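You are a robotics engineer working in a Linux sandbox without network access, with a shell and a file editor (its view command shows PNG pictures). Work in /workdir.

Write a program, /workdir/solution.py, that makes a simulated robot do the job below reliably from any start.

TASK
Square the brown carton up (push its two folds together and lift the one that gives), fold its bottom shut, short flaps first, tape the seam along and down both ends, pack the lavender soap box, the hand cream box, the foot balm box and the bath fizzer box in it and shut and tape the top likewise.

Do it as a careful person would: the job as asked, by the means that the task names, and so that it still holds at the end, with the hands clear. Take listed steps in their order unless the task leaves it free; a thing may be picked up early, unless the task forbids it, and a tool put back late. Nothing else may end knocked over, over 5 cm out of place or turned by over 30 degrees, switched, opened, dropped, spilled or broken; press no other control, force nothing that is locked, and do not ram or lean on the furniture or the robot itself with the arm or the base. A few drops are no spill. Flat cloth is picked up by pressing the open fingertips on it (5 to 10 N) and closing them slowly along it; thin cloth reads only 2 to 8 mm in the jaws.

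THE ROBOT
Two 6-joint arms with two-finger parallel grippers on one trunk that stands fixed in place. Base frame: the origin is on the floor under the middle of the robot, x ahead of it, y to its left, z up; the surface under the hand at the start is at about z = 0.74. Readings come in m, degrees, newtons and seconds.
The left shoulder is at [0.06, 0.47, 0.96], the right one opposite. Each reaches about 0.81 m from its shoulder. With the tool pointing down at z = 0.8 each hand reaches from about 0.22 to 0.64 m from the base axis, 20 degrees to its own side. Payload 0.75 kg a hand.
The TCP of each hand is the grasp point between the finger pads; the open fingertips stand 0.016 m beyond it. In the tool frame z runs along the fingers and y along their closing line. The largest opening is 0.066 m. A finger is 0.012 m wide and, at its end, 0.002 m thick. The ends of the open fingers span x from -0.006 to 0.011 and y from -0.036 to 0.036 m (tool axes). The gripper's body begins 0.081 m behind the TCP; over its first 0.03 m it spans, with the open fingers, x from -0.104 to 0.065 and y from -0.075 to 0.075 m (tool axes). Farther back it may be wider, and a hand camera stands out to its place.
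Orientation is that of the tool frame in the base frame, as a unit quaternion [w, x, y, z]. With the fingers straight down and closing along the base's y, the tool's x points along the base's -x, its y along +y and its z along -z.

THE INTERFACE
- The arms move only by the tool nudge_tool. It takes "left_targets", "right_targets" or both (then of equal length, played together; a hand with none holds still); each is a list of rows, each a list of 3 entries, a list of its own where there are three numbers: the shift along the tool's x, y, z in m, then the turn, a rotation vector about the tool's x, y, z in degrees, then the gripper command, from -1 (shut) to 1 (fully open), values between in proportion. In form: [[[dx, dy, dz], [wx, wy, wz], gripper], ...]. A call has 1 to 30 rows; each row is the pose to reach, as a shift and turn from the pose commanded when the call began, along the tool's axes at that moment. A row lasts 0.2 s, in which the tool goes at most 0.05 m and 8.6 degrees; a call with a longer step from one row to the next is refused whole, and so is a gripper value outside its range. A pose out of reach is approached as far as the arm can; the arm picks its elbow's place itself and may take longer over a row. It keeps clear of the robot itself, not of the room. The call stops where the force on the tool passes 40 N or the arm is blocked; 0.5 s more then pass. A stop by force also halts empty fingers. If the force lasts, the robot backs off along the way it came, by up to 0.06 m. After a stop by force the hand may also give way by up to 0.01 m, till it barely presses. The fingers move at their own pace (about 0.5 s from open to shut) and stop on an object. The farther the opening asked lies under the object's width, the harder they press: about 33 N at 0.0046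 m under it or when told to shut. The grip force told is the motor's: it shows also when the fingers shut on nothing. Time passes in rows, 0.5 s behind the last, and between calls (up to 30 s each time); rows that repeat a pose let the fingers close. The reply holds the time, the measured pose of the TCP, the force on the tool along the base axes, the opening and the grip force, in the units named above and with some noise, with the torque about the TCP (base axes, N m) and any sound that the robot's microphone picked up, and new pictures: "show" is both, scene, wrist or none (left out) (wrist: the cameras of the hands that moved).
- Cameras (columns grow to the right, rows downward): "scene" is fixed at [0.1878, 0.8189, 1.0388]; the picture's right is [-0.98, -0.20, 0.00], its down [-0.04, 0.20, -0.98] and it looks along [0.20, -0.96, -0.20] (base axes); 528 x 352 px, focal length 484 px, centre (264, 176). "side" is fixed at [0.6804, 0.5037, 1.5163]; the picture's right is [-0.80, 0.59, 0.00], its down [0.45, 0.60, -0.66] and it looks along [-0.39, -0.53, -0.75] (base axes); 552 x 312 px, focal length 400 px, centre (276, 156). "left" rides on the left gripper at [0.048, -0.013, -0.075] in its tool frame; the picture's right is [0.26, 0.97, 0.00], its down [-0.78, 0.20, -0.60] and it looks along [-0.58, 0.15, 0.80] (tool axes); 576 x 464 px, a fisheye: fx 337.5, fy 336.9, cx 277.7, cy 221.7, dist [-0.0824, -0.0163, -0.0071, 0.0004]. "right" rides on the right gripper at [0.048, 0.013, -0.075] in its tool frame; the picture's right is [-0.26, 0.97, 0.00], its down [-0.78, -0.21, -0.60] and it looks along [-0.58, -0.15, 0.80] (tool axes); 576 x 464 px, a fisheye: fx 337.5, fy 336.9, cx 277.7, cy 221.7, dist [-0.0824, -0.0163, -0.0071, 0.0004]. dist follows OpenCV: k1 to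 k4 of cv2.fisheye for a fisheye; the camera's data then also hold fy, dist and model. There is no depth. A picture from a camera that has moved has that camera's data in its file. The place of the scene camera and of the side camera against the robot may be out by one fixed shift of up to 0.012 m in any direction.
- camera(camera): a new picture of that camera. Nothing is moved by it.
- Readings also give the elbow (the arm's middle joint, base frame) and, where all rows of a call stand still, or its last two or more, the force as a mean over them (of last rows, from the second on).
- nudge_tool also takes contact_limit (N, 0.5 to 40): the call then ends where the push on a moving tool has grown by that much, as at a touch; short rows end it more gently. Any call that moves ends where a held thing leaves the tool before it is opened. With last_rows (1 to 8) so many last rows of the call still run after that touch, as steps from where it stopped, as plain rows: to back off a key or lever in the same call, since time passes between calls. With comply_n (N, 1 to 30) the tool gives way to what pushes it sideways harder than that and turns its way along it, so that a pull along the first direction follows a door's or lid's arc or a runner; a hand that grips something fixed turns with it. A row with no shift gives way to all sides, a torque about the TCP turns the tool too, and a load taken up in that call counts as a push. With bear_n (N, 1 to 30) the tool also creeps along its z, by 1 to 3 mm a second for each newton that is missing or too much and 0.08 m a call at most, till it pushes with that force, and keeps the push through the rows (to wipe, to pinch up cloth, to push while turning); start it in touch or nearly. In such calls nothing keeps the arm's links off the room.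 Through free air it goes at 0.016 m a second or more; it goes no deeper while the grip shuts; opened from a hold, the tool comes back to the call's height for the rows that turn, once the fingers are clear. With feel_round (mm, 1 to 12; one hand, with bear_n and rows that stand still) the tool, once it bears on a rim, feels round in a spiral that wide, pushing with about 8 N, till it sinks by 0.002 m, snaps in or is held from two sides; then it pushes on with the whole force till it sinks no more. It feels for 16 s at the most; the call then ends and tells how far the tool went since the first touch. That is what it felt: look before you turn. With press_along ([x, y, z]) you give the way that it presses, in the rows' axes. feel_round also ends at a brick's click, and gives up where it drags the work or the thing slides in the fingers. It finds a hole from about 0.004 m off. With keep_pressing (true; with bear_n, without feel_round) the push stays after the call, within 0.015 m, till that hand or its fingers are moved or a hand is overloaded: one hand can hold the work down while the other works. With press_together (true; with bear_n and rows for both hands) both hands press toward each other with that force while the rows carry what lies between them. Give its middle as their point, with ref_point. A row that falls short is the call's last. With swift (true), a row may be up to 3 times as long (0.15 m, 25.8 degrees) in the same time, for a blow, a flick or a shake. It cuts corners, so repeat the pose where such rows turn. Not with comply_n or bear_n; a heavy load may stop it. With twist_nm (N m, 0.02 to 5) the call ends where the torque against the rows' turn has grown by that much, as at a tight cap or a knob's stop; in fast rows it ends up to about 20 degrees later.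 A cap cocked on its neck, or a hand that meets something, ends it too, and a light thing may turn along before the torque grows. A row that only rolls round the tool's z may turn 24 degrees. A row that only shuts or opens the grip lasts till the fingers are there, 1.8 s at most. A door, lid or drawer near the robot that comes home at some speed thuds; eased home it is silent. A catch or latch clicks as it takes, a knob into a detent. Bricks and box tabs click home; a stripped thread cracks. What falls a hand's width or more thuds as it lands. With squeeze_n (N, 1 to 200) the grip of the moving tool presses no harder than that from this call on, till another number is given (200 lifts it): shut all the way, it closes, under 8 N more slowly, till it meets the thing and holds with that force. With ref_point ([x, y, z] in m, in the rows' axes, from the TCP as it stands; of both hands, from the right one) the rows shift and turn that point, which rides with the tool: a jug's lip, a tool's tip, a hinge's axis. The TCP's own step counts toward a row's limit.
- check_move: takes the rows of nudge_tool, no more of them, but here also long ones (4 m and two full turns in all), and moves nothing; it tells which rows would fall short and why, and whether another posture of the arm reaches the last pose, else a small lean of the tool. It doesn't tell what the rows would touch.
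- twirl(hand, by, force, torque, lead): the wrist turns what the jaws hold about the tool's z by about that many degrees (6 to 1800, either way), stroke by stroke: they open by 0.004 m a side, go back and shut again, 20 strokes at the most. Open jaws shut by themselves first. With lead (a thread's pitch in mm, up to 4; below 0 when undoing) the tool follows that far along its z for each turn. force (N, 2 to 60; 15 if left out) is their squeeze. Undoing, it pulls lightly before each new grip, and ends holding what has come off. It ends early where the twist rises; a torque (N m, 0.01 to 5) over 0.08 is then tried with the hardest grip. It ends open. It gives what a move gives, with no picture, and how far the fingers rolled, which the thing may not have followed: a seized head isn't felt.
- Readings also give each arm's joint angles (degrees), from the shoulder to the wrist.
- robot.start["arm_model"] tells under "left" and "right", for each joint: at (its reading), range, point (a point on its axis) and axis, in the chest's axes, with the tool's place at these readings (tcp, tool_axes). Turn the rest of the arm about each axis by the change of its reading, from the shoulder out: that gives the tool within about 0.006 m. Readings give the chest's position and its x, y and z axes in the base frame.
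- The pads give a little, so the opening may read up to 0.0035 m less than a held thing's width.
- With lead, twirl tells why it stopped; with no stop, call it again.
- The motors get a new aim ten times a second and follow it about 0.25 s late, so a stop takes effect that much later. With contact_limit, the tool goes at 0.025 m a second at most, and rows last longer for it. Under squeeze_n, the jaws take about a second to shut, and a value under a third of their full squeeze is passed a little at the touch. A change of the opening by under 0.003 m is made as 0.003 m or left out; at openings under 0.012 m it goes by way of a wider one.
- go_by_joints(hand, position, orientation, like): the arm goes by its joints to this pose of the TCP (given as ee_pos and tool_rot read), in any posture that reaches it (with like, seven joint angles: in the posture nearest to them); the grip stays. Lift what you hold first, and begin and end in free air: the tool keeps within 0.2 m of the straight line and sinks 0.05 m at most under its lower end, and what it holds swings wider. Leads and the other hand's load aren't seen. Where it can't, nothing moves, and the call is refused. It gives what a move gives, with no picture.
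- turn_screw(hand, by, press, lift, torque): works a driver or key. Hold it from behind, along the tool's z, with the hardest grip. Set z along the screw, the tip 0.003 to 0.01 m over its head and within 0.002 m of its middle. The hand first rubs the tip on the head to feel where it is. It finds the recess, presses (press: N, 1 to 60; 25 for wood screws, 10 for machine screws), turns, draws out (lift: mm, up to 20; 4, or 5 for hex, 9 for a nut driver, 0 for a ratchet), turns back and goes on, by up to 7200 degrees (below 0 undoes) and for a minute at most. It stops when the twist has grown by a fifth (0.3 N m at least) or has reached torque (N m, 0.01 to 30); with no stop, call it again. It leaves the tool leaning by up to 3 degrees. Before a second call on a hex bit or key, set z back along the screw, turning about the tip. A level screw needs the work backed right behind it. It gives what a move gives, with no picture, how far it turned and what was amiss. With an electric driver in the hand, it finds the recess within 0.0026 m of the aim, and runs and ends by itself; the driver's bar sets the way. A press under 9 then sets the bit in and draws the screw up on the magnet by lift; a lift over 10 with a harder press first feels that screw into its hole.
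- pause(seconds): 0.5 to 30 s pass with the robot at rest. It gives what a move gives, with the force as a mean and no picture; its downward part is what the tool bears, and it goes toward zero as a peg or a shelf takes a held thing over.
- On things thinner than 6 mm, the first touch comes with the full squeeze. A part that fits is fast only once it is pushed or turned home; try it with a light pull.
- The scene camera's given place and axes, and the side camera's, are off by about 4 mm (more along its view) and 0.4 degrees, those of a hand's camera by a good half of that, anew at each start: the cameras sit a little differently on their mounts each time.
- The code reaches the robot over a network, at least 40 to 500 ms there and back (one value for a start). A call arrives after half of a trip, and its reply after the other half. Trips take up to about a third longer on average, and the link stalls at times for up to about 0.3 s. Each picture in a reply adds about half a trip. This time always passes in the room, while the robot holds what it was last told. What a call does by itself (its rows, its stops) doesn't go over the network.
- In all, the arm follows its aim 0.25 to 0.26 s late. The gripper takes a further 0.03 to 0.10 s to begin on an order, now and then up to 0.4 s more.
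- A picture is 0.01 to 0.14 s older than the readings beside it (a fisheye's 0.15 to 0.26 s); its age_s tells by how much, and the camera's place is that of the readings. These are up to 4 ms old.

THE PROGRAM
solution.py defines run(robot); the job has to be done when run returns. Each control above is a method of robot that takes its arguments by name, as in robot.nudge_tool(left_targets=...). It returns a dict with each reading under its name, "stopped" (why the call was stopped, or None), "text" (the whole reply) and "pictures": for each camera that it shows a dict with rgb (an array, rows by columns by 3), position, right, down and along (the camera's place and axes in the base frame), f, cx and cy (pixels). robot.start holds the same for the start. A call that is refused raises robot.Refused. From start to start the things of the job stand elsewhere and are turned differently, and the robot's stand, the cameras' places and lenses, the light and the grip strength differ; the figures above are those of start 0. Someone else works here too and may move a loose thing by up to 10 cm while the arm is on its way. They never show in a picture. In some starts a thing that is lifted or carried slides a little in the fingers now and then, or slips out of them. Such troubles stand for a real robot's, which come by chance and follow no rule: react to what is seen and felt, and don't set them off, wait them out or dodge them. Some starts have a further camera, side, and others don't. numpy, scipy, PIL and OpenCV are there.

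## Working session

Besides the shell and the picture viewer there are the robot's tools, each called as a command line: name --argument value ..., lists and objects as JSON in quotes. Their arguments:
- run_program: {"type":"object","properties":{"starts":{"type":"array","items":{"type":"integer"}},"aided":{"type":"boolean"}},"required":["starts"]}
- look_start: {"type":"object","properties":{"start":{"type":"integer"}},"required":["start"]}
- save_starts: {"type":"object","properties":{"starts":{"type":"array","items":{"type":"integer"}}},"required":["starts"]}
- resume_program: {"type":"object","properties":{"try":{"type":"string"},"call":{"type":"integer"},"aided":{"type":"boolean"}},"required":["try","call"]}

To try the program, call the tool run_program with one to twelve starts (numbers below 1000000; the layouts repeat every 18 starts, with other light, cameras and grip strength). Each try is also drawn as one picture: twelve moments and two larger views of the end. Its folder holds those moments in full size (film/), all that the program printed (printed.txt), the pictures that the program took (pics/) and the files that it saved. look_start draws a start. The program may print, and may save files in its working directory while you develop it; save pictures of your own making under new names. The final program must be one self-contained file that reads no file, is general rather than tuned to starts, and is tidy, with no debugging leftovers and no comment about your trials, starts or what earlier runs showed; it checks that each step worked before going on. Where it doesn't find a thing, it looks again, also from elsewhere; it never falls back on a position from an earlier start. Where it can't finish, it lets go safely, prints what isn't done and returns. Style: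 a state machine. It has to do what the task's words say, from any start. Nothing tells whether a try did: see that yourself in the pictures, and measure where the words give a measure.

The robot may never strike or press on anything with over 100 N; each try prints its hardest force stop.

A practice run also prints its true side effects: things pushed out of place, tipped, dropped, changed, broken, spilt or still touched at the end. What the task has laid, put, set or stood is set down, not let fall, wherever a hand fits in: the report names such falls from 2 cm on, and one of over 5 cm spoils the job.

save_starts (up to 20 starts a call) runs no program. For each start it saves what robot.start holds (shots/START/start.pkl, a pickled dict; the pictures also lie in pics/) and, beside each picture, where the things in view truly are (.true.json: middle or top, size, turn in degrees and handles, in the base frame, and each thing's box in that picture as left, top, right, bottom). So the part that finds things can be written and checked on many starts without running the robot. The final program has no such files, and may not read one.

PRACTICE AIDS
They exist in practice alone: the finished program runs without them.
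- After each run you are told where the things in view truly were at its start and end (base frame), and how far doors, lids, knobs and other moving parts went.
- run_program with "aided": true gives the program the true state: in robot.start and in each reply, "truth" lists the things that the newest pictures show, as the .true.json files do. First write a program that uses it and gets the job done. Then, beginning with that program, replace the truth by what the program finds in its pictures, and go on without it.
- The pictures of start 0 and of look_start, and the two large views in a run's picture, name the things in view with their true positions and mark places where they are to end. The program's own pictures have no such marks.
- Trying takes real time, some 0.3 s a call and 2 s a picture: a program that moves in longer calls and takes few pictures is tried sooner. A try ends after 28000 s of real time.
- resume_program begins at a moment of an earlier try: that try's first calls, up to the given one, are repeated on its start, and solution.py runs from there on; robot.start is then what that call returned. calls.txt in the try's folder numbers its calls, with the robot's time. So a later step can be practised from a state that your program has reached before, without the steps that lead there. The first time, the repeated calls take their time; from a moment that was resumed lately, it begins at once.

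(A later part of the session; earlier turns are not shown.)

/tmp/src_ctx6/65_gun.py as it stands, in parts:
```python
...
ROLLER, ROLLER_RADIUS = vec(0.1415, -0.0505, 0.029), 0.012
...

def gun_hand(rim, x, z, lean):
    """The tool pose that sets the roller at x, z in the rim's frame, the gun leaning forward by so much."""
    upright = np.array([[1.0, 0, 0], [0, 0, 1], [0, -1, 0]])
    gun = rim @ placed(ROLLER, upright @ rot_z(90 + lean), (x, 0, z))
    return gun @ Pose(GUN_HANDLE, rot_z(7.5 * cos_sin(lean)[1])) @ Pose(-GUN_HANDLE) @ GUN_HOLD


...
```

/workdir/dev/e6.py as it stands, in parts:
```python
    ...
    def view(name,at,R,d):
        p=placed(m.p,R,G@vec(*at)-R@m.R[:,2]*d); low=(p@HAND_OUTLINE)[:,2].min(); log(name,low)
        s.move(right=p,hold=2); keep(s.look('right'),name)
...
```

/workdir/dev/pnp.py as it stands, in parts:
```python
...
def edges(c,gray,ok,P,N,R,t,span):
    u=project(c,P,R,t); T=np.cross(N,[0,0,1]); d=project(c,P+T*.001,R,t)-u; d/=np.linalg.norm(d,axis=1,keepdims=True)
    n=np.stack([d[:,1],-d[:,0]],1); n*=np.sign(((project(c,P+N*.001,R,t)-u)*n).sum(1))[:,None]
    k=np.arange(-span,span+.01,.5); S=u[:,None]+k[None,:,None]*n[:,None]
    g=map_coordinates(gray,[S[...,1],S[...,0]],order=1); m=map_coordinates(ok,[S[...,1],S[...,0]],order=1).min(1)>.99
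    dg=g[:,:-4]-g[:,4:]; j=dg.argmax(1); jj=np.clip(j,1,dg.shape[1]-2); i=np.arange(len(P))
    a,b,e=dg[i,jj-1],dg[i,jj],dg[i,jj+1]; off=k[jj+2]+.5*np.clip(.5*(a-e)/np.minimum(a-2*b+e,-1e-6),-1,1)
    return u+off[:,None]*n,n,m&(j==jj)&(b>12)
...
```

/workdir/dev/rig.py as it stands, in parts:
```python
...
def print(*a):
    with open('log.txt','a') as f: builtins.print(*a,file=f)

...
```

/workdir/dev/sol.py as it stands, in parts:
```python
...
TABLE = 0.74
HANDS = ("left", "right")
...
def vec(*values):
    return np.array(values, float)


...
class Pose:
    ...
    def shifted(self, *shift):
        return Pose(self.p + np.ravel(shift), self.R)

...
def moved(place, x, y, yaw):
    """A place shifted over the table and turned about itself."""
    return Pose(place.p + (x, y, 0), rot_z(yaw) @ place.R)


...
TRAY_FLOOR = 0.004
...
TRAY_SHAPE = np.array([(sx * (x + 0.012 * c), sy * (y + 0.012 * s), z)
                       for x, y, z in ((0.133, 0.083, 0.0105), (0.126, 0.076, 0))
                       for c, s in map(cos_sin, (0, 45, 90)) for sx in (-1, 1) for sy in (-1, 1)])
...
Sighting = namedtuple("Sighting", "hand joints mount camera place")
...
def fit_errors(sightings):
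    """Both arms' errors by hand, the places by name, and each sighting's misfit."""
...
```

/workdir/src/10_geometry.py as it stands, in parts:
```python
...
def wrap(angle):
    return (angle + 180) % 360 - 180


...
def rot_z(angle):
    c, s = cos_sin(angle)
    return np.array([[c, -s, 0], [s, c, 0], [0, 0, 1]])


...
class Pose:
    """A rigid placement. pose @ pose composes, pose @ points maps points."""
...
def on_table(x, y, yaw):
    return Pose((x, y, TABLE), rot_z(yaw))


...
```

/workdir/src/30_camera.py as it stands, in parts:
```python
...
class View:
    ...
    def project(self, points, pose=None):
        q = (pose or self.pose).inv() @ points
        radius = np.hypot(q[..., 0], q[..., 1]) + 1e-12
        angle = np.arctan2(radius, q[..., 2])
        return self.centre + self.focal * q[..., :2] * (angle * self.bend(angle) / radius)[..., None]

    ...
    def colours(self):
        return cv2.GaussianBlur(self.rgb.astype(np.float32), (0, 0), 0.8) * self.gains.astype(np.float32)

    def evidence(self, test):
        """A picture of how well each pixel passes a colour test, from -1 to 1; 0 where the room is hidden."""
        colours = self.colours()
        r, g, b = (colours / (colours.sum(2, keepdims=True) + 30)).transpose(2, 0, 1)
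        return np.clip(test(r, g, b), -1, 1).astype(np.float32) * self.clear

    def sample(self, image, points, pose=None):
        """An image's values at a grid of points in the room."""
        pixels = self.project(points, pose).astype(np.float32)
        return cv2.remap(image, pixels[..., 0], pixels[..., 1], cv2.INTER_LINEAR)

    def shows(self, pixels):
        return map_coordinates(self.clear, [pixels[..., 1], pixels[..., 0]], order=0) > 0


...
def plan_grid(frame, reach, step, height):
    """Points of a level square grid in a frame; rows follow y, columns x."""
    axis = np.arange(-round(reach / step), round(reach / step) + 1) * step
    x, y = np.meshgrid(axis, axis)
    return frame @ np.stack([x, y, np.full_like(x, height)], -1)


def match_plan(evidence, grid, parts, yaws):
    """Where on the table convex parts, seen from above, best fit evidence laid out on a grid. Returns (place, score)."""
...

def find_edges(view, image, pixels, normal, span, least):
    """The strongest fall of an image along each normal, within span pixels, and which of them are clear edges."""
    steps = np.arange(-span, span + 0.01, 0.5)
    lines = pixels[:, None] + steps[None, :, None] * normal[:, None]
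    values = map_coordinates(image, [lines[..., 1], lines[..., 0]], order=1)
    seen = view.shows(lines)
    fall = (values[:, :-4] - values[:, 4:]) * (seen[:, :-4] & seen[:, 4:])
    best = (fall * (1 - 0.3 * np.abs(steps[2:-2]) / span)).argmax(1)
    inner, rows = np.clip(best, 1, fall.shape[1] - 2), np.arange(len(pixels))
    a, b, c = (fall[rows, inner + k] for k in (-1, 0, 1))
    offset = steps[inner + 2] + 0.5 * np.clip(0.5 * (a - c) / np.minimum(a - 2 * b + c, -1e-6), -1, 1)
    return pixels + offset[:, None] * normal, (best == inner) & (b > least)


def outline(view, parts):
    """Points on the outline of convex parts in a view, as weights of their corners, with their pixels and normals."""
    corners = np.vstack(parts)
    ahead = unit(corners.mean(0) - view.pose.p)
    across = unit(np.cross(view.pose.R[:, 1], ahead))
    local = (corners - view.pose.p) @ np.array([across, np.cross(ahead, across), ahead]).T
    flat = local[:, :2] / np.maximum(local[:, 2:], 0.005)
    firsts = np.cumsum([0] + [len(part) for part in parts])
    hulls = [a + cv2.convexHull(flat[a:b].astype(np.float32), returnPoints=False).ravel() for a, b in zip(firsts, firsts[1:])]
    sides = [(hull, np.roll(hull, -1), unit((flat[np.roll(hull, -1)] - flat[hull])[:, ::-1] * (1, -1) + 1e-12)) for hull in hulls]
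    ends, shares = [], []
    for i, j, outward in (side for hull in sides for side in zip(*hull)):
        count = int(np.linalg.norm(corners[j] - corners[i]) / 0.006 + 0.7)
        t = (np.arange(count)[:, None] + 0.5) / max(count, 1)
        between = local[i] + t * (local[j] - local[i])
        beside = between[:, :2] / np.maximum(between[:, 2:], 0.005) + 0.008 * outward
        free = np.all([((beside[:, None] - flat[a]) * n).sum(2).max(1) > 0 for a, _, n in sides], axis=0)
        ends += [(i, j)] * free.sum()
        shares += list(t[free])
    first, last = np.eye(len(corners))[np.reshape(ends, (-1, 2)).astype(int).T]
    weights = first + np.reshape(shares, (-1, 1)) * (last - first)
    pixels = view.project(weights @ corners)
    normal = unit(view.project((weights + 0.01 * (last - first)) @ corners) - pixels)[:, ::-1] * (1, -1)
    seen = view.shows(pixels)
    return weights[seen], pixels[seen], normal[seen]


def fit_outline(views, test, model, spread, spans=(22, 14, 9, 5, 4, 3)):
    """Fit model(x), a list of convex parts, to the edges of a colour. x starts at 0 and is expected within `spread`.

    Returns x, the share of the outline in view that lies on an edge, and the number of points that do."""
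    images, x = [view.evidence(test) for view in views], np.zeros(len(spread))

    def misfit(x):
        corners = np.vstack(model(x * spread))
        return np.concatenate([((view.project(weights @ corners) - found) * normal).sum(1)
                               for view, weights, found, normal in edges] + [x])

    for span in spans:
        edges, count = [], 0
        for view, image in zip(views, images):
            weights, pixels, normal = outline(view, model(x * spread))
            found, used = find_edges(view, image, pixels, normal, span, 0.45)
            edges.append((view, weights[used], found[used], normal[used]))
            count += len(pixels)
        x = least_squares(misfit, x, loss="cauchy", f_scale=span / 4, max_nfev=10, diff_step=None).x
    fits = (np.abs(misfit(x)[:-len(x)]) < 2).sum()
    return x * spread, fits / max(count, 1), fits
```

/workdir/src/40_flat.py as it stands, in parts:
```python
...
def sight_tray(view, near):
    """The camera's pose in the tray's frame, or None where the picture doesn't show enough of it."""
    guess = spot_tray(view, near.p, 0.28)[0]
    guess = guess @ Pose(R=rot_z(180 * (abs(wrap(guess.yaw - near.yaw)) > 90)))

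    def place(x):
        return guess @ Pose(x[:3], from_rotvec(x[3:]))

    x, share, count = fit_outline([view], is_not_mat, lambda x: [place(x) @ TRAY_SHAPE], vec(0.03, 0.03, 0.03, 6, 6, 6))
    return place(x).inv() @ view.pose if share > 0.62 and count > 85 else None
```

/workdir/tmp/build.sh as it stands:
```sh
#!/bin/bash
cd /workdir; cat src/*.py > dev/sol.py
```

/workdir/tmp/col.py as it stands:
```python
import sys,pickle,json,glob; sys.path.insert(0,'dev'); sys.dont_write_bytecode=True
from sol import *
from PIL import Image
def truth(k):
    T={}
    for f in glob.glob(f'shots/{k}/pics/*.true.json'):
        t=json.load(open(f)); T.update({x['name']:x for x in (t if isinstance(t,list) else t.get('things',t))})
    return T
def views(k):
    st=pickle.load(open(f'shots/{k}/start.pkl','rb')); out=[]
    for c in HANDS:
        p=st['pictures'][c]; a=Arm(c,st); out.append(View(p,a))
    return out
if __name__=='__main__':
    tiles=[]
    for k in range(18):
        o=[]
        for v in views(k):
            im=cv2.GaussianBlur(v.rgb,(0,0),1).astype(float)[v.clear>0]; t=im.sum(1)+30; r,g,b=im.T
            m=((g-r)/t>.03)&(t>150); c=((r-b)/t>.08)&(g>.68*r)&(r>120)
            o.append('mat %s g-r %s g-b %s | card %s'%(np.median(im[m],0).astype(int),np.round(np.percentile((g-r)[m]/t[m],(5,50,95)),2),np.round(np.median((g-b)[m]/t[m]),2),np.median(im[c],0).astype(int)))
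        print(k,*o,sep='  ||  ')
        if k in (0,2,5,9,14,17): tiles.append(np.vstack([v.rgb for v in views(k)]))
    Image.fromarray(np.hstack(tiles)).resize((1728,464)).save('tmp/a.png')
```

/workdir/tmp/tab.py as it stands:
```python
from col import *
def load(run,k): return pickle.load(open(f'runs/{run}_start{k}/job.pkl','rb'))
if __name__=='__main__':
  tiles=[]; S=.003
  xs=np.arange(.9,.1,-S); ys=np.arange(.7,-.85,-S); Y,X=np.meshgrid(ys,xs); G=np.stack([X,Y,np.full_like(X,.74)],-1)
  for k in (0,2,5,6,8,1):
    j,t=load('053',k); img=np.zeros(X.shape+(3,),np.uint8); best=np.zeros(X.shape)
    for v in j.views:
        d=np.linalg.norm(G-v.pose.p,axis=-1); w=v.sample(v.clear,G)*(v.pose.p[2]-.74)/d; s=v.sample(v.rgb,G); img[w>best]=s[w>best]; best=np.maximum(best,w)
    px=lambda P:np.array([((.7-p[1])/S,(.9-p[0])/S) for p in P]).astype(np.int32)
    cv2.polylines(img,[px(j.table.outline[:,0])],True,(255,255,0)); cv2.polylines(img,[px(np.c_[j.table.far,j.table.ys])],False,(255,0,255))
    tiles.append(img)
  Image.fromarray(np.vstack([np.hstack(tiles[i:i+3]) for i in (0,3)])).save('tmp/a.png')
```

View /workdir/tmp/a.png

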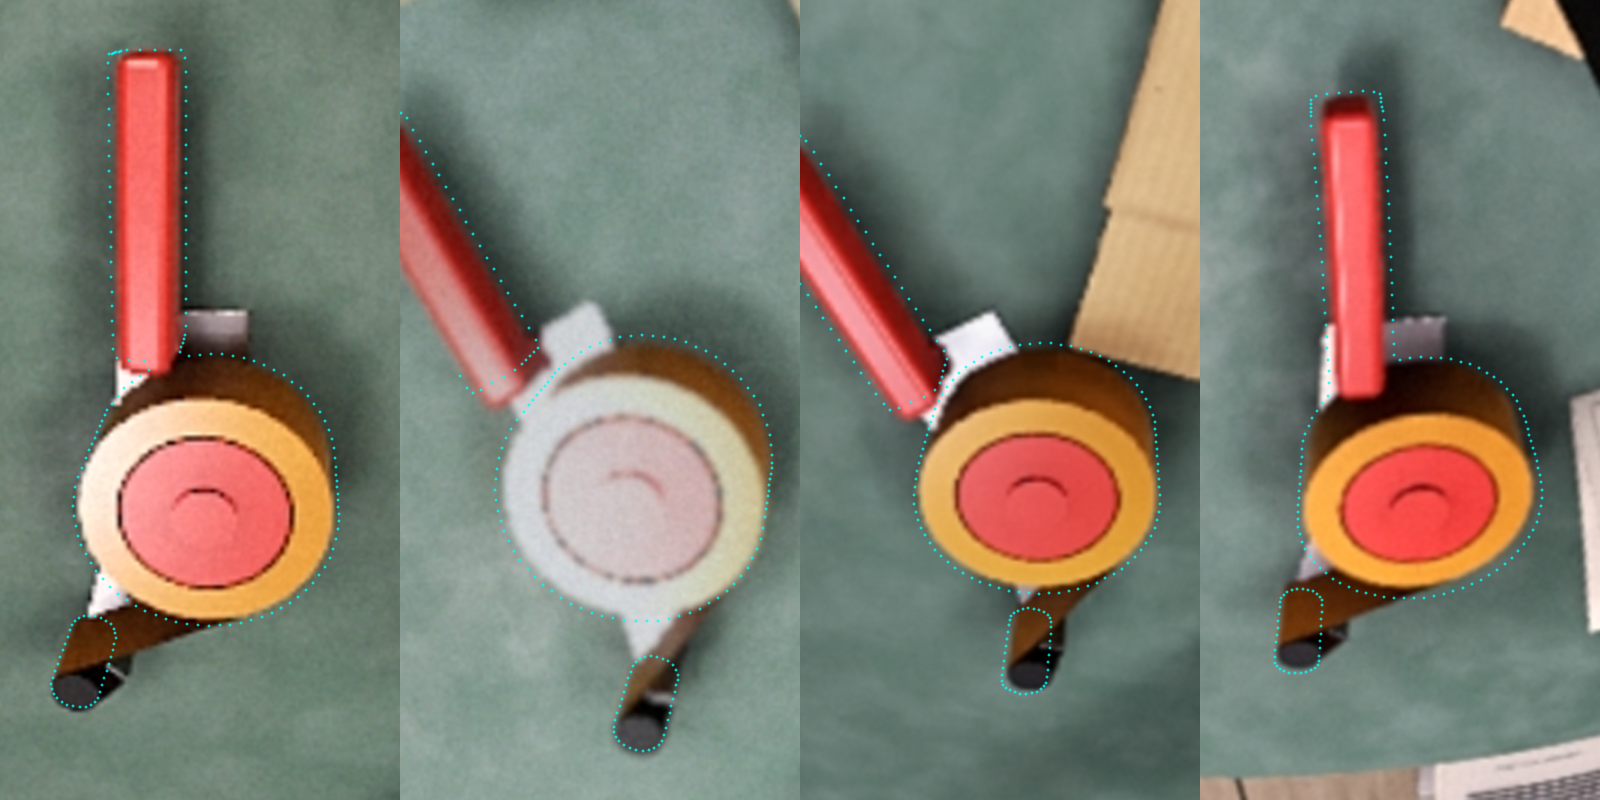

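```bash
cd /workdir; python3 - <<'E'
p='/workdir/src/30_camera.py'; s=open(p).read()
a=s.index('def find_edges'); b=s.index('def outline(')
s=s[:a]+'''def find_edges(view, image, pixels, normal, span, least, colours=None):
    """The strongest fall of an image along each normal, within span pixels, and which of them are clear edges.

    With colours given, an edge is put where they change fastest within that fall."""
    steps = np.arange(-span - 2, span + 2.01, 0.5)
    lines = pixels[:, None] + steps[None, :, None] * normal[:, None]
    if len(pixels) == 0:
        return pixels, np.zeros(0, bool)
    values, seen = cv2.remap(image, lines.astype(np.float32), None, cv2.INTER_LINEAR), view.shows(lines)
    reach = 2 if colours is None else 6
    fall = (values[:, 6 - reach:len(steps) - 6 - reach] - values[:, 6 + reach:len(steps) - 6 + reach])
    fall *= seen[:, :-12] & seen[:, 12:]
    sharpness = fall
    if colours is not None:
        tints = cv2.remap(colours, lines.astype(np.float32), None, cv2.INTER_LINEAR)
        sharpness = np.linalg.norm(tints[:, 4:-8] - tints[:, 8:-4], axis=2) * np.clip(fall / least - 0.5, 0, 1)
    best = (sharpness * (1 - 0.3 * np.abs(steps[6:-6]) / span)).argmax(1)
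    inner, rows = np.clip(best, 1, fall.shape[1] - 2), np.arange(len(pixels))
    a, b, c = (sharpness[rows, inner + k] for k in (-1, 0, 1))
    offset = steps[inner + 6] + 0.5 * np.clip(0.5 * (a - c) / np.minimum(a - 2 * b + c, -1e-6), -1, 1)
    return pixels + offset[:, None] * normal, (best == inner) & (fall[rows, inner] > least)


'''+s[b:]
s=s.replace('''    images, x = [view.evidence(test) for view in views], np.zeros(len(spread))
''','''    images, x = [(view.evidence(test), view.colours()) for view in views], np.zeros(len(spread))
''').replace("for view, image in zip(views, images):","for view, (image, colours) in zip(views, images):").replace("normal, span, 0.45)","normal, span, 0.45, colours)").replace(", diff_step=None","")
open(p,'w').write(s)
E
tmp/build.sh; python3 tmp/q.py; cat > tmp/q2.py <<'E'
from tab import *
import sol
np.set_printoptions(precision=1,suppress=True,linewidth=170)
def shape(x): return np.array([(sx*(X+.012*c),sy*(Y+.012*s),z) for X,Y,z in ((.133+x[0],.083+x[1],.0105+x[2]),(.126+x[3],.076+x[3],0)) for c,s in map(cos_sin,(0,45,90)) for sx in(-1,1) for sy in (-1,1)])
for k in (0,2,5,6,8,1):
    j,t=load('053',k)
    for h in HANDS:
        V=[v for v in j.views if v.hand==h and v.shows(v.project(j.tray@TRAY_SHAPE)).mean()>.3]
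        if len(V)<2: continue
        x,share,n=fit_outline(V,is_not_mat,lambda x:[moved(j.tray,*x[:3]).shifted(0,0,x[7])@shape(x[3:])],vec(.02,.02,5,.005,.005,.0001,.005,.005)); print(k,h,len(V),x*1e3,round(share,2),n)
    S=[]
    for v in j.views[6:]:
        n='tray' if v.hand=='left' else 'flat'; c=(sight_tray if n=='tray' else sight_flat)(v,getattr(j,n))
        if c is not None: S.append(Sighting(v.hand,v.joints,v.mount,c,n))
    e,p,m=fit_errors(S); print('   ',len(j.views)-6,len(S),m, e['left'][3:6], e['left'][6:12]*1e3)
E
python3 tmp/q2.py
```

```text
0 2 [-0.0036 -0.0005 -0.8936  0.0004 -0.0002 -0.0027  0.0005 -0.0008 -0.001  -0.0013 -0.0024] 0.77 246
2 4 [-0.0037 -0.0019 -0.9406  0.0026  0.      0.0008  0.0032 -0.0024  0.0047 -0.0031  0.0016] 0.7 429
5 5 [-0.0071 -0.002  -1.6192  0.0015 -0.0002  0.001   0.0024 -0.0017  0.0039 -0.0001 -0.0029] 0.62 395
6 4 [-0.0026 -0.0011  0.2706 -0.0033 -0.0001 -0.0024  0.0014 -0.001   0.0007  0.0007 -0.0036] 0.73 376
8 4 [ 0.0094  0.0032  1.0875 -0.0002 -0.0005  0.0015  0.0054 -0.0017  0.0035 -0.0012 -0.0027] 0.78 446
1 3 [-0.0018 -0.0089 -0.6376  0.0025 -0.     -0.0015  0.0019 -0.0012  0.0004 -0.0034 -0.002 ] 0.74 285
0 left 13 [ -0.3   0.9 -31.9  -0.8  -1.5   0.   -1.3  -1.6] 0.78 1220
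0 right 5 [   11.4     3.  -1410.6    -0.8    -0.4    -0.      0.7     4.7] 0.74 425
    21 19 [ 0.9  2.4  1.3  3.   3.   2.2  1.   0.5  1.3  0.7  9.2 18.2  9.1  5.7  2.2  4.4  6.8  3.5 11.3] [ 1.5  1.2 -1.1] [-0.5 -5.9  2.4  1.4  2.7  0.9]
2 left 11 [   0.1    0.7 -138.9   -1.9   -1.5   -0.    -1.3   -0.9] 0.85 1109
2 right 2 [   1.5   -5.7 -794.2    9.4   -6.8    0.     0.3    4.6] 0.69 120
    18 17 [ 3.   4.7  4.   1.2  8.3  2.5  5.1  3.2  6.7  4.9  5.5  2.5  5.2 48.7 16.7  9.9 25.5] [-1.9 -1.   1.3] [ 0.8  6.8  7.9  0.1  0.1 -4.7]
5 left 11 [ -0.4   0.8 -48.6  -1.6  -2.   -0.    0.   -1.2] 0.86 1116
5 right 3 [    9.3    -8.8 -1040.    -55.1    12.5     0.      5.7    16.4] 0.74 229
    18 18 [ 3.   3.2  2.   4.2  2.9  2.5  4.4  3.2  3.4  3.9 34.1  5.9  4.1  7.   2.4 10.4  5.3  7.2] [-0.7  0.8 -0.9] [ 5.  -3.1  3.  -3.4  1.   4.1]
6 left 16 [   0.5   -0.6 -143.7   -0.7   -1.2   -0.    -0.9    1.3] 0.85 1592
6 right 5 [   -4.9   -32.5 -1149.2    -1.6   -12.3    -0.    -20.8     5.2] 0.75 334
    25 22 [ 4.1  1.9  3.8  4.   1.3  2.6  2.6  1.5  2.2  1.3  1.7  8.6  5.8  5.7 14.4  2.5  3.2 55.2  7.6  4.3 14.2  2.3] [ 2.2 -3.1  1.7] [-10.8   3.8  -1.2   2.    2.   -2.7]
8 left 13 [  0.5  -0.  -55.6  -1.5  -1.5  -0.   -3.7   0.2] 0.79 1397
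8 right 4 [ -13.3  -23.1 1737.9   -7.8  -10.1   -0.   -20.7    1.6] 0.76 287
    21 21 [ 1.7  4.9  1.6  2.   3.7  1.5  4.8  3.4  1.5  1.7  2.5 12.7 12.5 26.6  2.1  3.2  8.3  3.6 15.5  5.9  8.4] [-2.2 -2.2  3.3] [ 0.   9.2  0.4  2.5 -4.5 -4.8]
1 left 13 [-0.3  0.4  3.8 -1.  -1.2 -0.   0.  -2.7] 0.82 1223
1 right 6 [   9.    -6.8 -959.2   -2.1   -1.1   -9.5    4.1    9.7] 0.63 364
    20 19 [ 2.   1.   3.2  2.5  1.9  5.7  2.4  4.   1.3  1.1  3.4  4.   1.2 10.3  8.9  4.5  2.1  8.8  3.7] [-2.6  2.  -1.4] [10.1 -1.1  0.3  1.1 -0.3 -2.4]
```

View /workdir/tmp/a.png

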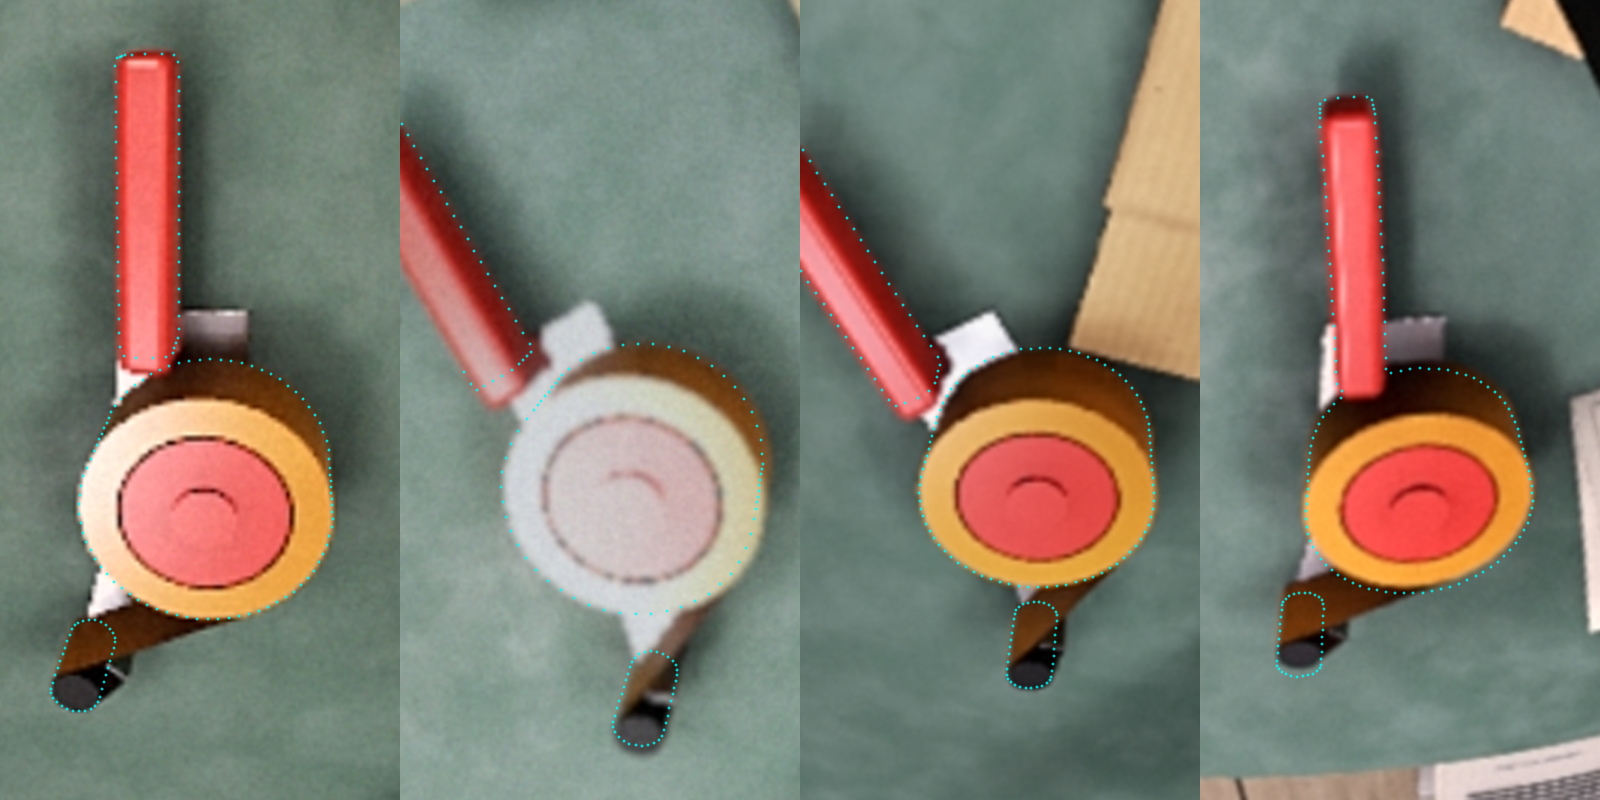

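```bash
cd /workdir; python3 - <<'E'
p='/workdir/src/30_camera.py'; s=open(p).read()
s=s.replace("def fit_outline(views, test, model, spread, spans=(22, 14, 9, 5, 4, 3)):","def fit_outline(views, test, model, spread, crisp=True, spans=(22, 14, 9, 5, 4, 3)):")
s=s.replace("[(view.evidence(test), view.colours()) for view in views]","[(view.evidence(test), view.colours() if crisp else None) for view in views]")
open(p,'w').write(s)
p='/workdir/src/40_flat.py'; s=open(p).read()
s=s.replace('''    x, share, count = fit_outline([view], is_not_mat, lambda x: [place(x) @ TRAY_SHAPE], vec(0.03, 0.03, 0.03, 6, 6, 6))
''','''    x, share, count = fit_outline([view], is_not_mat, lambda x: [place(x) @ TRAY_SHAPE],
                                  vec(0.03, 0.03, 0.03, 6, 6, 6), crisp=False)
''')
open(p,'w').write(s)
E
tmp/build.sh; cat > tmp/q.py <<'E'
from tab import *
rows=[]
for k in (0,2,5,6,8,1):
    j,t=load('053',k); V=[v for v in j.views[6:] if v.hand=='left'][:5]; row=[]
    for v in V:
        gx,gy=np.meshgrid(np.arange(-.16,.16,.001),np.arange(.11,-.11,-.001)); G=j.tray@np.stack([gx,gy,gx*0+.034],-1)
        row.append(np.clip(v.sample(v.colours(),G),0,255).astype(np.uint8))
    rows.append(np.hstack(row))
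Image.fromarray(np.vstack(rows)).save('tmp/a.png')
E
python3 tmp/q.py
```

```text
(no output)
```

View /workdir/tmp/a.png

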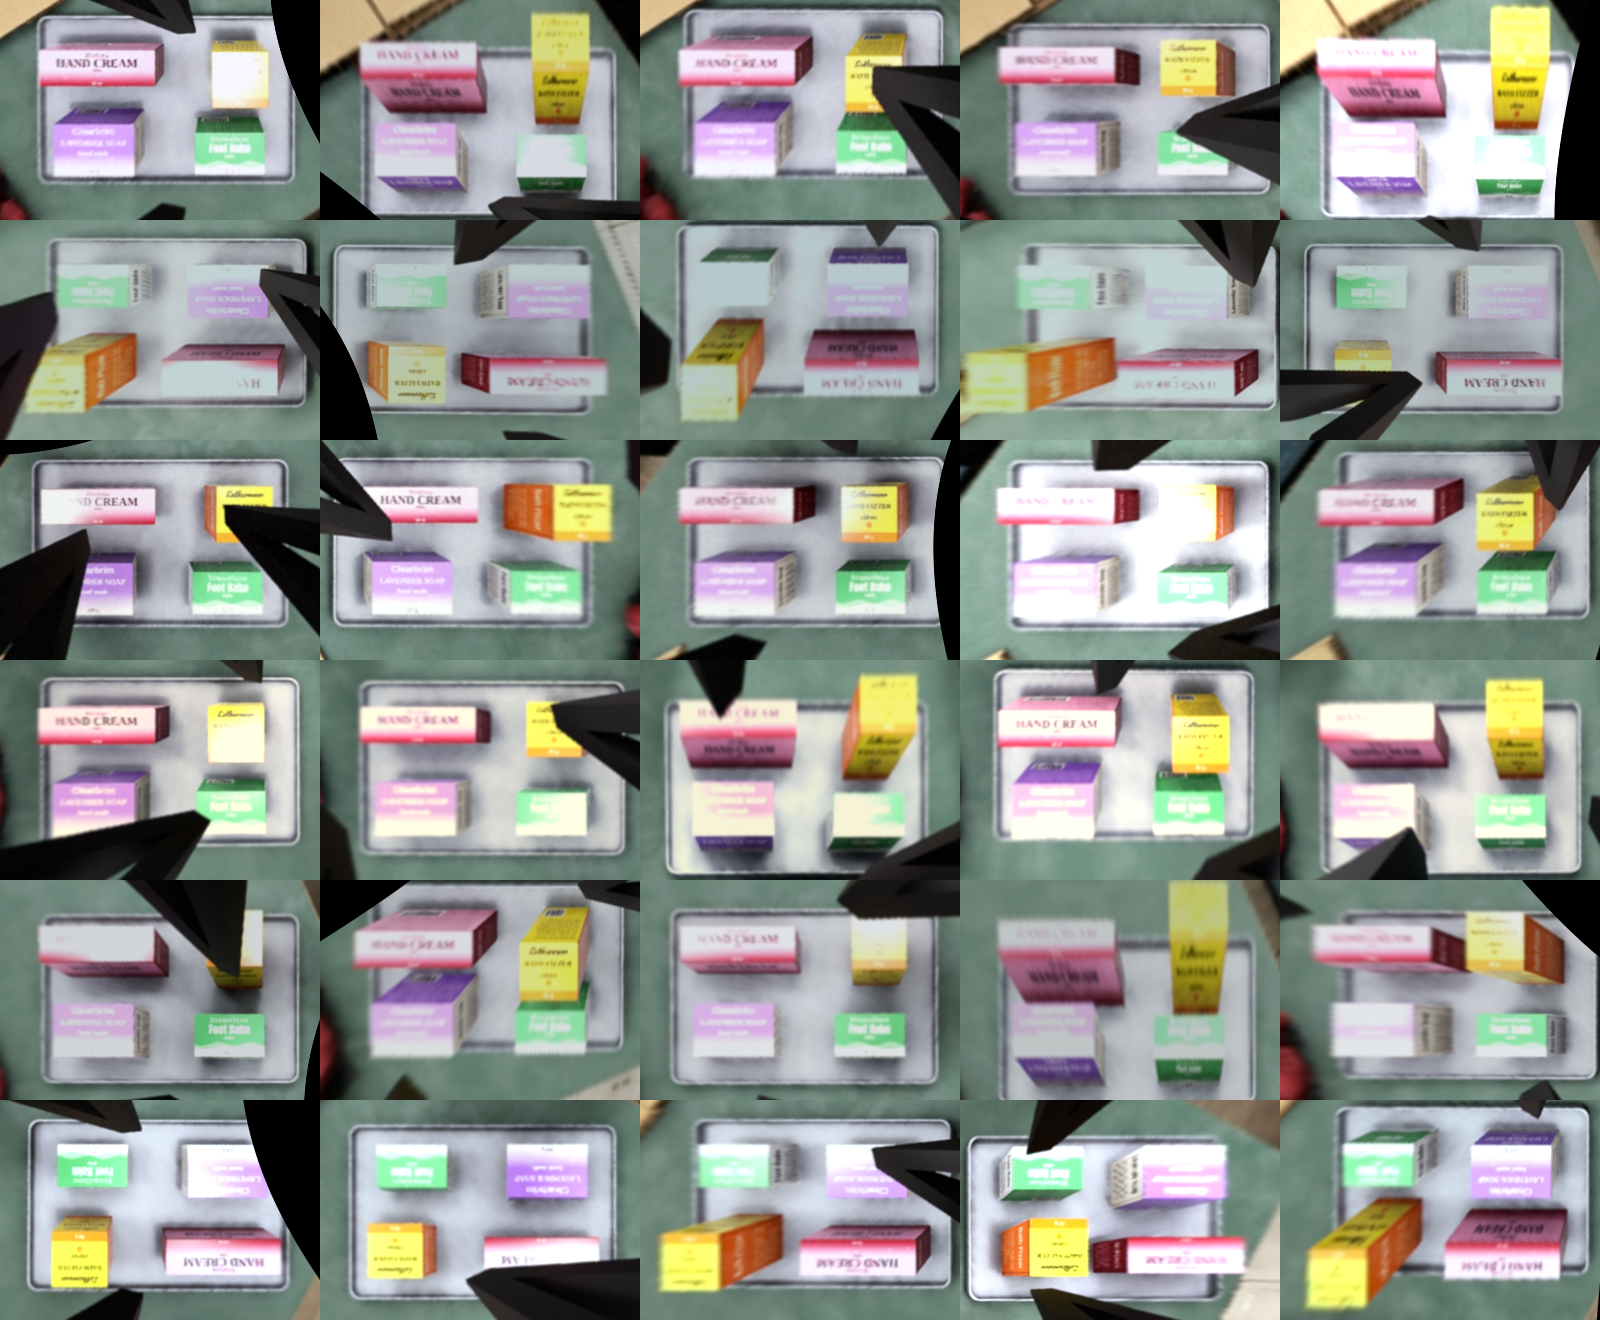

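```bash
cd /workdir; cat > src/62_boxes.py <<'E'


# --------------------------------------------------------------- the boxes
# A box's frame lies in the middle of its underside, x along its length. It is gripped across its width.
# seat: x, y and yaw in the carton; lean: about its length, away from a near wall; rake: of the hand toward its end.

Box = namedtuple("Box", "size tint seat lean rake depth")
BOXES = {
    "hand cream box": Box(vec(0.115, 0.036, 0.034), lambda r, g, b: np.minimum(r - g - 0.05, np.minimum(r - b - 0.03, b - g)) / 0.03,
                          (0, -0.044, 0), 17, 10, 0.012),
    "lavender soap box": Box(vec(0.082, 0.054, 0.03), lambda r, g, b: np.minimum(r - g - 0.01, b - r - 0.003) / 0.02,
                             (-0.056, 0.02, 90), -21, 7, 0.015),
    "foot balm box": Box(vec(0.072, 0.044, 0.028), lambda r, g, b: np.minimum(g - r - 0.095, g - b - 0.045) / 0.03,
                         (0.056, 0.021, 90), 21, 7, 0.015),
    "bath fizzer box": Box(vec(0.052, 0.052, 0.05), lambda r, g, b: np.minimum(g - b - 0.15, r - g + 0.02) / 0.04,
                           (0.0025, 0.021, 90), 0, 7, 0.016)}


def box_block(box):
    return box.size * (-0.5, -0.5, 0), box.size * (0.5, 0.5, 1)


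def spot_box(views, box, near, reach, table):
    """The place within reach where most of a box's colour shows, and how much of it."""
    grid = plan_grid(on_table(*near[:2], 0), reach, 0.005, 0.7 * box.size[2])
    tinted = sum(view.sample(np.maximum(view.evidence(box.tint), 0), grid) for view in views)
    seen = sum(view.sample(view.clear, grid).astype(float) for view in views)
    in_front = grid[..., 0] < np.interp(grid[..., 1], table.ys, table.far) - 0.02
    amount = cv2.GaussianBlur(in_front * tinted / np.maximum(seen, min(2, len(views))), (0, 0), 3)
    return grid[np.unravel_index(amount.argmax(), amount.shape)], amount.max()


def match_top(views, box, near, reach, turns):
    """The place near a given one where a box's top best fits the edges in the views, and a score from 0 to 1."""
    length, width = np.round(500 * box.size[:2]).astype(int)
    grid = plan_grid(near, reach + 0.001 * np.hypot(length, width) + 0.006, 0.001, box.size[2])
    plans = [np.dstack([np.sqrt(view.sample(view.colours(), grid)), view.sample(view.clear, grid)]) for view in views]
    middle, span, best = len(grid) // 2, int(1000 * reach), (None, -1)

    def window(image, dx, dy):
        return image[middle + dy - span:middle + dy + span + 1, middle + dx - span:middle + dx + span + 1]

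    for turn in turns:
        sides = np.zeros((2, 4, 2 * span + 1, 2 * span + 1))
        for plan in plans:
            turned = cv2.warpAffine(plan, cv2.getRotationMatrix2D((middle, middle), turn, 1), plan.shape[:2])
            for k, (dx, dy, along, run) in enumerate(((1, 0, (1, 2 * width - 5), length), (0, 1, (2 * length - 5, 1), width))):
                seen = cv2.erode((turned[..., 3] > 0.99).astype(np.float32), np.ones((3, 3)))
                step = cv2.blur(cv2.Sobel(turned[..., :3], -1, dx, dy), (1 + 8 * dy, 1 + 8 * dx))
                edge = np.tanh(np.linalg.norm(step, axis=2) / 9) * seen
                for row, image in zip(sides, (edge, seen)):
                    row[2 * k:2 * k + 2] += [window(cv2.blur(image, along), s * run * dx, s * run * dy) for s in (-1, 1)]
        score = np.sqrt((sides[0] + 0.03) / (sides[1] + 0.15)).mean(0) ** 2
        if score.max() > best[1]:
            row, column = np.unravel_index(score.argmax(), score.shape)
            best = near @ Pose(R=rot_z(turn)) @ Pose((0.001 * (column - span), 0.001 * (row - span), 0)), score.max()
    return best


def find_box(views, box, near, reach, table):
    """A box's place on the tray or the table and a score, or (None, 0) where its colour doesn't show."""
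    spot, amount = spot_box(views, box, near, reach, table)
    if amount < 0.08:
        return None, 0
    rough = match_top(views, box, Pose((*spot[:2], TABLE + TRAY_FLOOR)), 0.03, range(-90, 90, 5))[0]
    return match_top(views, box, rough, 0.005, range(-4, 5))
E
python3 - <<'E'
p='/workdir/src/65_gun.py'; s=open(p).read()
s=s.replace('''def gun_hand(''','''def drum(x, y, radius, low, high):
    return np.array([(x + radius * c, y + radius * s, z) for c, s in map(cos_sin, range(0, 360, 15)) for z in (low, high)])


GUN_SHAPE = [np.array([(x, -0.018 + sy * y, 0.0295 + sz * z) for x in (-0.1535, -0.033)
                       for y, z in ((0.011, 0.0125), (0.007, 0.0165)) for sy in (-1, 1) for sz in (-1, 1)]),
             drum(0.035, 0.008, 0.054, 0.005, 0.055), drum(0.14, -0.052, ROLLER_RADIUS, 0.005, 0.053)]


def fit_gun(views, guess):
    """The gun's place on the table near a guess, and the share of its outline that fits."""
    x, share, count = fit_outline(views, is_not_mat, lambda x: [moved(guess, *x) @ part for part in GUN_SHAPE], vec(0.02, 0.02, 8))
    return moved(guess, *x), share * (count > 40)


def find_gun(view):
    """The gun's place, found by its red handle, and the share of its outline that fits."""
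    grid, handle = plan_grid(on_table(0.42, -0.52, 0), 0.32, 0.004, 0.035), GUN_SHAPE[0].mean(0) * (1, 1, 0)
    place = match_plan(view.sample(view.evidence(is_red), grid), grid, [GUN_SHAPE[0] - handle], range(0, 180, 4))[0]
    return max((fit_gun([view], place @ Pose(R=rot_z(turn)) @ Pose(-handle)) for turn in (0, 180)), key=lambda fit: fit[1])


def gun_hand(''')
open(p,'w').write(s)
E
tmp/build.sh; cat > tmp/q.py <<'E'
from tab import *
import time
np.set_printoptions(precision=1,suppress=True,linewidth=170)
for k in (0,2,5,6,8,1):
    j,t=load('053',k); g=t['tape gun']; o=[]
    for v in j.views[1:6:2]:
        G,sh=find_gun(v); o.append('%s %.0f %.2f'%(1e3*(G.p-g['centre'])[:2],wrap(G.yaw-g['yaw']),sh))
    print(k,'gun',*o,sep=' | ')
    V=[v for v in j.views[6:] if v.hand=='left']; off=j.tray.p-t['grey gift tray']['centre']
    for name,sub in (('all',V[:6]),('two',V[6:8]),('one',V[8:9])):
        o=[]; t0=time.time()
        for n,b in BOXES.items():
            P,sc=find_box(sub,b,j.tray.p,.25,j.table); am=spot_box(sub,b,j.tray.p,.25,j.table)[1]
            o.append('%s %4.0f %.2f a%.2f'%(1e3*(P.p-t[n]['centre']-off)[:2],wrap(4*(P.yaw-t[n]['yaw']))/4 if 'fizz' in n else wrap(2*(P.yaw-t[n]['yaw']))/2,sc,am) if P else 'none')
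        print('  ',name,*o,'%.1fs'%(time.time()-t0),sep=' | ')
E
python3 tmp/q.py
```

```text
0 | gun | [-126.   315.9] 40 0.00 | [204.2 261.6] 25 0.00 | [-4.7 -0.3] -1 0.73
   | all | [-0.5  0.6]    1 0.80 a0.55 | [-2.2  0.4]    1 0.71 a0.72 | [-1.7 -0.7]    0 0.56 a0.32 | [-0.   0.3]   -1 0.73 a0.57 | 2.7s
   | two | [-36.1  20.6]   86 0.38 a0.45 | [-2.4  1.6]    1 0.74 a0.71 | [-2.8  0.1]    0 0.67 a0.54 | [-0.7  0.6]    1 0.73 a0.42 | 0.9s
   | one | [ 1.3 -0.3]    1 0.79 a0.39 | [-0.8  0.3]    2 0.66 a0.95 | [-0.3 -1.5]   -1 0.67 a0.60 | [ 1.1 -0.3]    0 0.80 a0.61 | 0.5s
2 | gun | [279.9 411.7] 43 0.00 | [238.3 328.5] 43 0.00 | [-1.8 -1.3] -1 0.78
   | all | [16.1 38.6]   -1 0.33 a0.41 | [-0.1 -0.2]    1 0.40 a0.32 | [0.  1.3]    0 0.40 a0.15 | [0.8 2.2]    0 0.63 a0.30 | 2.6s
   | two | [-1.6 -0.4]    0 0.51 a0.50 | [ 0.4 -0.2]    0 0.57 a0.34 | [0.7 2.4]    0 0.49 a0.27 | none | 0.7s
   | one | [ 5.5 17.9]    0 0.59 a0.19 | [-0.2  0.2]    0 0.41 a0.27 | none | [0.4 1.7]    0 0.56 a0.24 | 0.4s
5 | gun | [-201.2  342.2] 118 0.00 | [-202.1  335.1] 135 0.00 | [-6.  -2.1] -2 0.73
   | all | [19.  14.3]    0 0.47 a0.32 | [-0.6  1.6]    0 0.62 a0.75 | [-1.9  0.3]    0 0.64 a0.49 | [-1.3 -0.6]   -1 0.73 a0.35 | 2.7s
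   | two | [15.6 13.2]    0 0.49 a0.40 | [-1.2  2.1]   -1 0.60 a0.80 | [-1.7 -0. ]    0 0.62 a0.65 | [-1.  -1.5]    0 0.70 a0.46 | 0.9s
   | one | [-1.6  0.2]   -1 0.77 a0.52 | [-0.7  1.5]    0 0.63 a0.85 | [-2.  -0.9]   -2 0.68 a0.55 | [-1.4 -1.9]   -2 0.78 a0.71 | 0.4s
6 | gun | [ 62.  217.3] 103 0.00 | [ 61.6 218.4] 104 0.00 | [-7.9 -1.5] -0 0.74
   | all | [-1.3  1.3]    1 0.75 a0.50 | [-1.7  0.1]    1 0.62 a0.19 | [-0.3 -1.4]    1 0.66 a0.30 | [ 0.  -0.8]    1 0.74 a0.63 | 2.7s
   | two | [-26.8  -3.9]    0 0.48 a0.44 | [ 0.5 -1. ]    1 0.61 a0.13 | [-0.7 -1.2]    0 0.54 a0.40 | [ 2.3 -2.4]    1 0.62 a0.70 | 0.9s
   | one | [-1.2 -3. ]    4 0.44 a0.84 | [ 4.8 45.1]  -11 0.46 a0.21 | [ -6.6 -47.8]    2 0.57 a0.38 | [ 0.8 -2.6]    1 0.67 a0.91 | 0.5s
8 | gun | [-43.3 384.7] 33 0.00 | [-114.3  364.8] 28 0.00 | [8.7 2.6] 1 0.76
   | all | [ 1.5 38.2]   -1 0.31 a0.52 | [-0.7 -1.7]    0 0.60 a0.35 | [ 0.8 -1.4]   -1 0.62 a0.37 | [0.2 0.5]   -1 0.71 a0.42 | 2.7s
   | two | [ 0.7 -0.2]    0 0.67 a0.57 | [-0.5 -1. ]    0 0.67 a0.33 | [ 2.1 -1.3]    1 0.57 a0.32 | [ 1.4 -0.4]    1 0.57 a0.40 | 0.9s
   | one | [-30.7 -15.2]  -11 0.48 a0.53 | [ 0.7 -0.4]    1 0.57 a0.72 | [ 1.6 -0.8]   -1 0.63 a0.41 | [0.4 1.6]   -1 0.71 a0.50 | 0.5s
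1 | gun | [-122.9  179.2] 37 0.00 | [ 45.2 195.9] 31 0.00 | [-3.5 -9. ] -1 0.67
   | all | [ 0.2 -0.9]    0 0.69 a0.48 | [ 0.5 -0.4]    0 0.68 a0.69 | [-0.1  0.8]    0 0.63 a0.42 | [-0.5  0.7]    0 0.75 a0.44 | 2.8s
   | two | [ 1.2 -1.7]    0 0.64 a0.40 | [-1.6  0.6]    2 0.44 a0.58 | [ 0.1 -0.8]    1 0.61 a0.43 | [-1.5  1.8]    2 0.68 a0.42 | 0.9s
   | one | [ 55.4 -58.3]  -89 0.54 a0.75 | [ 0.2 -1.6]    0 0.65 a0.68 | [ 0.5 -1.7]    0 0.64 a0.46 | [-28.3  21.2]    7 0.53 a0.57 | 0.5s
```

```bash
cd /workdir; python3 - <<'E'
p='/workdir/src/62_boxes.py'; s=open(p).read()
a=s.index('def match_top'); b=s.index('def find_box')
s=s[:a]+'''def match_top(views, box, near, reach, turns):
    """The place near a given one where a box's top best fits the edges and colours in the views, and a score up to 1."""
    length, width = np.round(500 * box.size[:2]).astype(int)
    grid = plan_grid(near, reach + 0.001 * np.hypot(length, width) + 0.006, 0.001, box.size[2])
    plans = [np.dstack([np.sqrt(view.sample(view.colours(), grid)), view.sample(view.clear, grid)]) for view in views]
    tint = np.mean([view.sample(np.maximum(view.evidence(box.tint), 0), grid) for view in views], axis=0)
    middle, span, best = len(grid) // 2, int(1000 * reach), (None, -1)

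    def turned(image):
        return cv2.warpAffine(image, cv2.getRotationMatrix2D((middle, middle), turn, 1), image.shape[:2])

    def window(image, size, dx=0, dy=0):
        return cv2.blur(image, size)[middle + dy - span:middle + dy + span + 1, middle + dx - span:middle + dx + span + 1]

    for turn in turns:
        sides = np.zeros((2, 4, 2 * span + 1, 2 * span + 1))
        for plan in map(turned, plans):
            seen = cv2.erode((plan[..., 3] > 0.99).astype(np.float32), np.ones((3, 3)))
            for k, (dx, dy, size, run) in enumerate(((1, 0, (1, 2 * width - 5), length), (0, 1, (2 * length - 5, 1), width))):
                step = cv2.blur(cv2.Sobel(plan[..., :3], -1, dx, dy), (1 + 8 * dy, 1 + 8 * dx))
                edge = np.tanh(np.linalg.norm(step, axis=2) / 9) * seen
                for row, image in zip(sides, (edge, seen)):
                    row[2 * k:2 * k + 2] += [window(image, size, s * run * dx, s * run * dy) for s in (-1, 1)]
        score = np.sqrt((sides[0] + 0.03) / (sides[1] + 0.15)).mean(0) ** 2
        score *= 0.5 + 0.5 * np.tanh(window(turned(tint), (2 * length + 1, 2 * width + 1)) / 0.15)
        if score.max() > best[1]:
            row, column = np.unravel_index(score.argmax(), score.shape)
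            best = near @ Pose(R=rot_z(turn)) @ Pose((0.001 * (column - span), 0.001 * (row - span), 0)), score.max()
    return best


'''+s[b:].replace("0.03, range(-90, 90, 5)","0.025 + 0.4 * box.size[0], range(-90, 90, 5)")
open(p,'w').write(s)
E
tmp/build.sh; sed -i "s/(('all',V\[:6\]),('two',V\[6:8\]),('one',V\[8:9\]))/(('all',V[:4]),('thr',V[4:7]),('two',V[7:9]))/; s/    print(k,'gun'.*//" tmp/q.py; python3 tmp/q.py
```

```text
   | all | [-0.8  0.3]    1 0.79 a0.46 | [-3.   0.8]    1 0.71 a0.71 | [-1.9 -0.7]    0 0.54 a0.38 | [0.1 0.2]    0 0.70 a0.46 | 3.3s
   | thr | [-0.6  0.4]    1 0.75 a0.60 | [-1.   0.5]    1 0.76 a0.80 | [-0.9 -1.1]    1 0.59 a0.36 | [0.4 0.1]    0 0.76 a0.65 | 2.5s
   | two | [-0.8  0.9]    1 0.70 a0.32 | [-2.4  1.6]    1 0.65 a0.75 | [-2.2  0.8]    1 0.64 a0.54 | [0.4 0.1]    1 0.69 a0.49 | 1.8s
   | all | [-0.7  0.2]    0 0.48 a0.43 | [ 0.  -0.1]    0 0.36 a0.29 | none | [-0.1  2.6]    0 0.33 a0.33 | 2.8s
   | thr | [-0.3  0.9]    0 0.51 a0.50 | [0.  0.2]    1 0.50 a0.34 | [0.6 1.8]    1 0.48 a0.40 | [-0.1  2.6]    3 0.47 a0.21 | 2.5s
   | two | [ 6.1 17.4]    0 0.53 a0.21 | [-1.2 -0.3]    1 0.38 a0.32 | [1.2 2.7]    0 0.33 a0.20 | [-0.   1.8]    1 0.30 a0.19 | 1.7s
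   | all | [0.9 1.7]    0 0.67 a0.29 | [-0.5  1.6]    0 0.61 a0.73 | [-1.9  0.5]   -1 0.63 a0.48 | [-1.3 -0.4]    0 0.64 a0.29 | 3.4s
   | thr | [0.3 0.9]    0 0.66 a0.34 | [-0.6  1.3]   -1 0.59 a0.78 | [-1.7 -0. ]    0 0.64 a0.56 | [-1.6 -0.6]    0 0.72 a0.51 | 2.6s
   | two | [0.5 1.3]   -1 0.71 a0.45 | [0.2 2. ]    0 0.64 a0.83 | [-1.2 -0.3]    0 0.65 a0.58 | [-1.2 -1.7]   -1 0.76 a0.49 | 1.6s
   | all | [-1.   0.6]    1 0.74 a0.48 | [-1.8 -0.9]    1 0.36 a0.27 | [-0.5 -1.9]    1 0.64 a0.29 | [-0.4 -1.2]    2 0.70 a0.55 | 3.2s
   | thr | [-1.1  1.1]    1 0.61 a0.53 | [-0. -1.]    1 0.42 a0.12 | [-0.5 -2.1]    0 0.61 a0.39 | [ 0.9 -1.3]    3 0.74 a0.82 | 2.5s
   | two | [-0.9  0.9]    3 0.46 a0.67 | [-1.4  0.1]    2 0.30 a0.10 | [-1.4 -0.9]    0 0.57 a0.36 | [0.1 0.2]    1 0.66 a0.74 | 1.7s
   | all | [-0.9 -0.2]   -1 0.61 a0.54 | [-0.5 -1. ]    0 0.60 a0.41 | [ 0.9 -0.9]   -1 0.63 a0.37 | [0.2 0.5]   -1 0.59 a0.54 | 3.3s
   | thr | [-1.7  0.4]   -1 0.62 a0.61 | [-1.1 -1.8]   -1 0.54 a0.19 | [ 1.3 -1.9]   -1 0.56 a0.32 | [0.8 0.4]   -1 0.68 a0.40 | 2.4s
   | two | [ 0.8 -0. ]    0 0.72 a0.39 | [ 0.8 -1. ]    0 0.59 a0.64 | [ 1.9 -0.4]   -1 0.57 a0.38 | [0.9 0.2]   -1 0.54 a0.25 | 1.7s
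   | all | [ 1.2 -1.3]    0 0.71 a0.43 | [ 0.4 -1. ]    0 0.71 a0.71 | [-0.9  1.3]    0 0.62 a0.38 | [-0.5  0.7]    0 0.76 a0.39 | 3.2s
   | thr | [-0.   0.7]    0 0.61 a0.59 | [0.  1.1]   -1 0.64 a0.70 | [-0.6  1.5]    1 0.62 a0.41 | [-1.5  1.8]    0 0.70 a0.54 | 2.4s
   | two | [ 0.8 -3. ]    1 0.60 a0.44 | [ 0.9 -2.4]    0 0.65 a0.48 | [ 0.1 -2.1]    0 0.68 a0.54 | [ 1.  -2.6]    0 0.74 a0.40 | 1.6s
```

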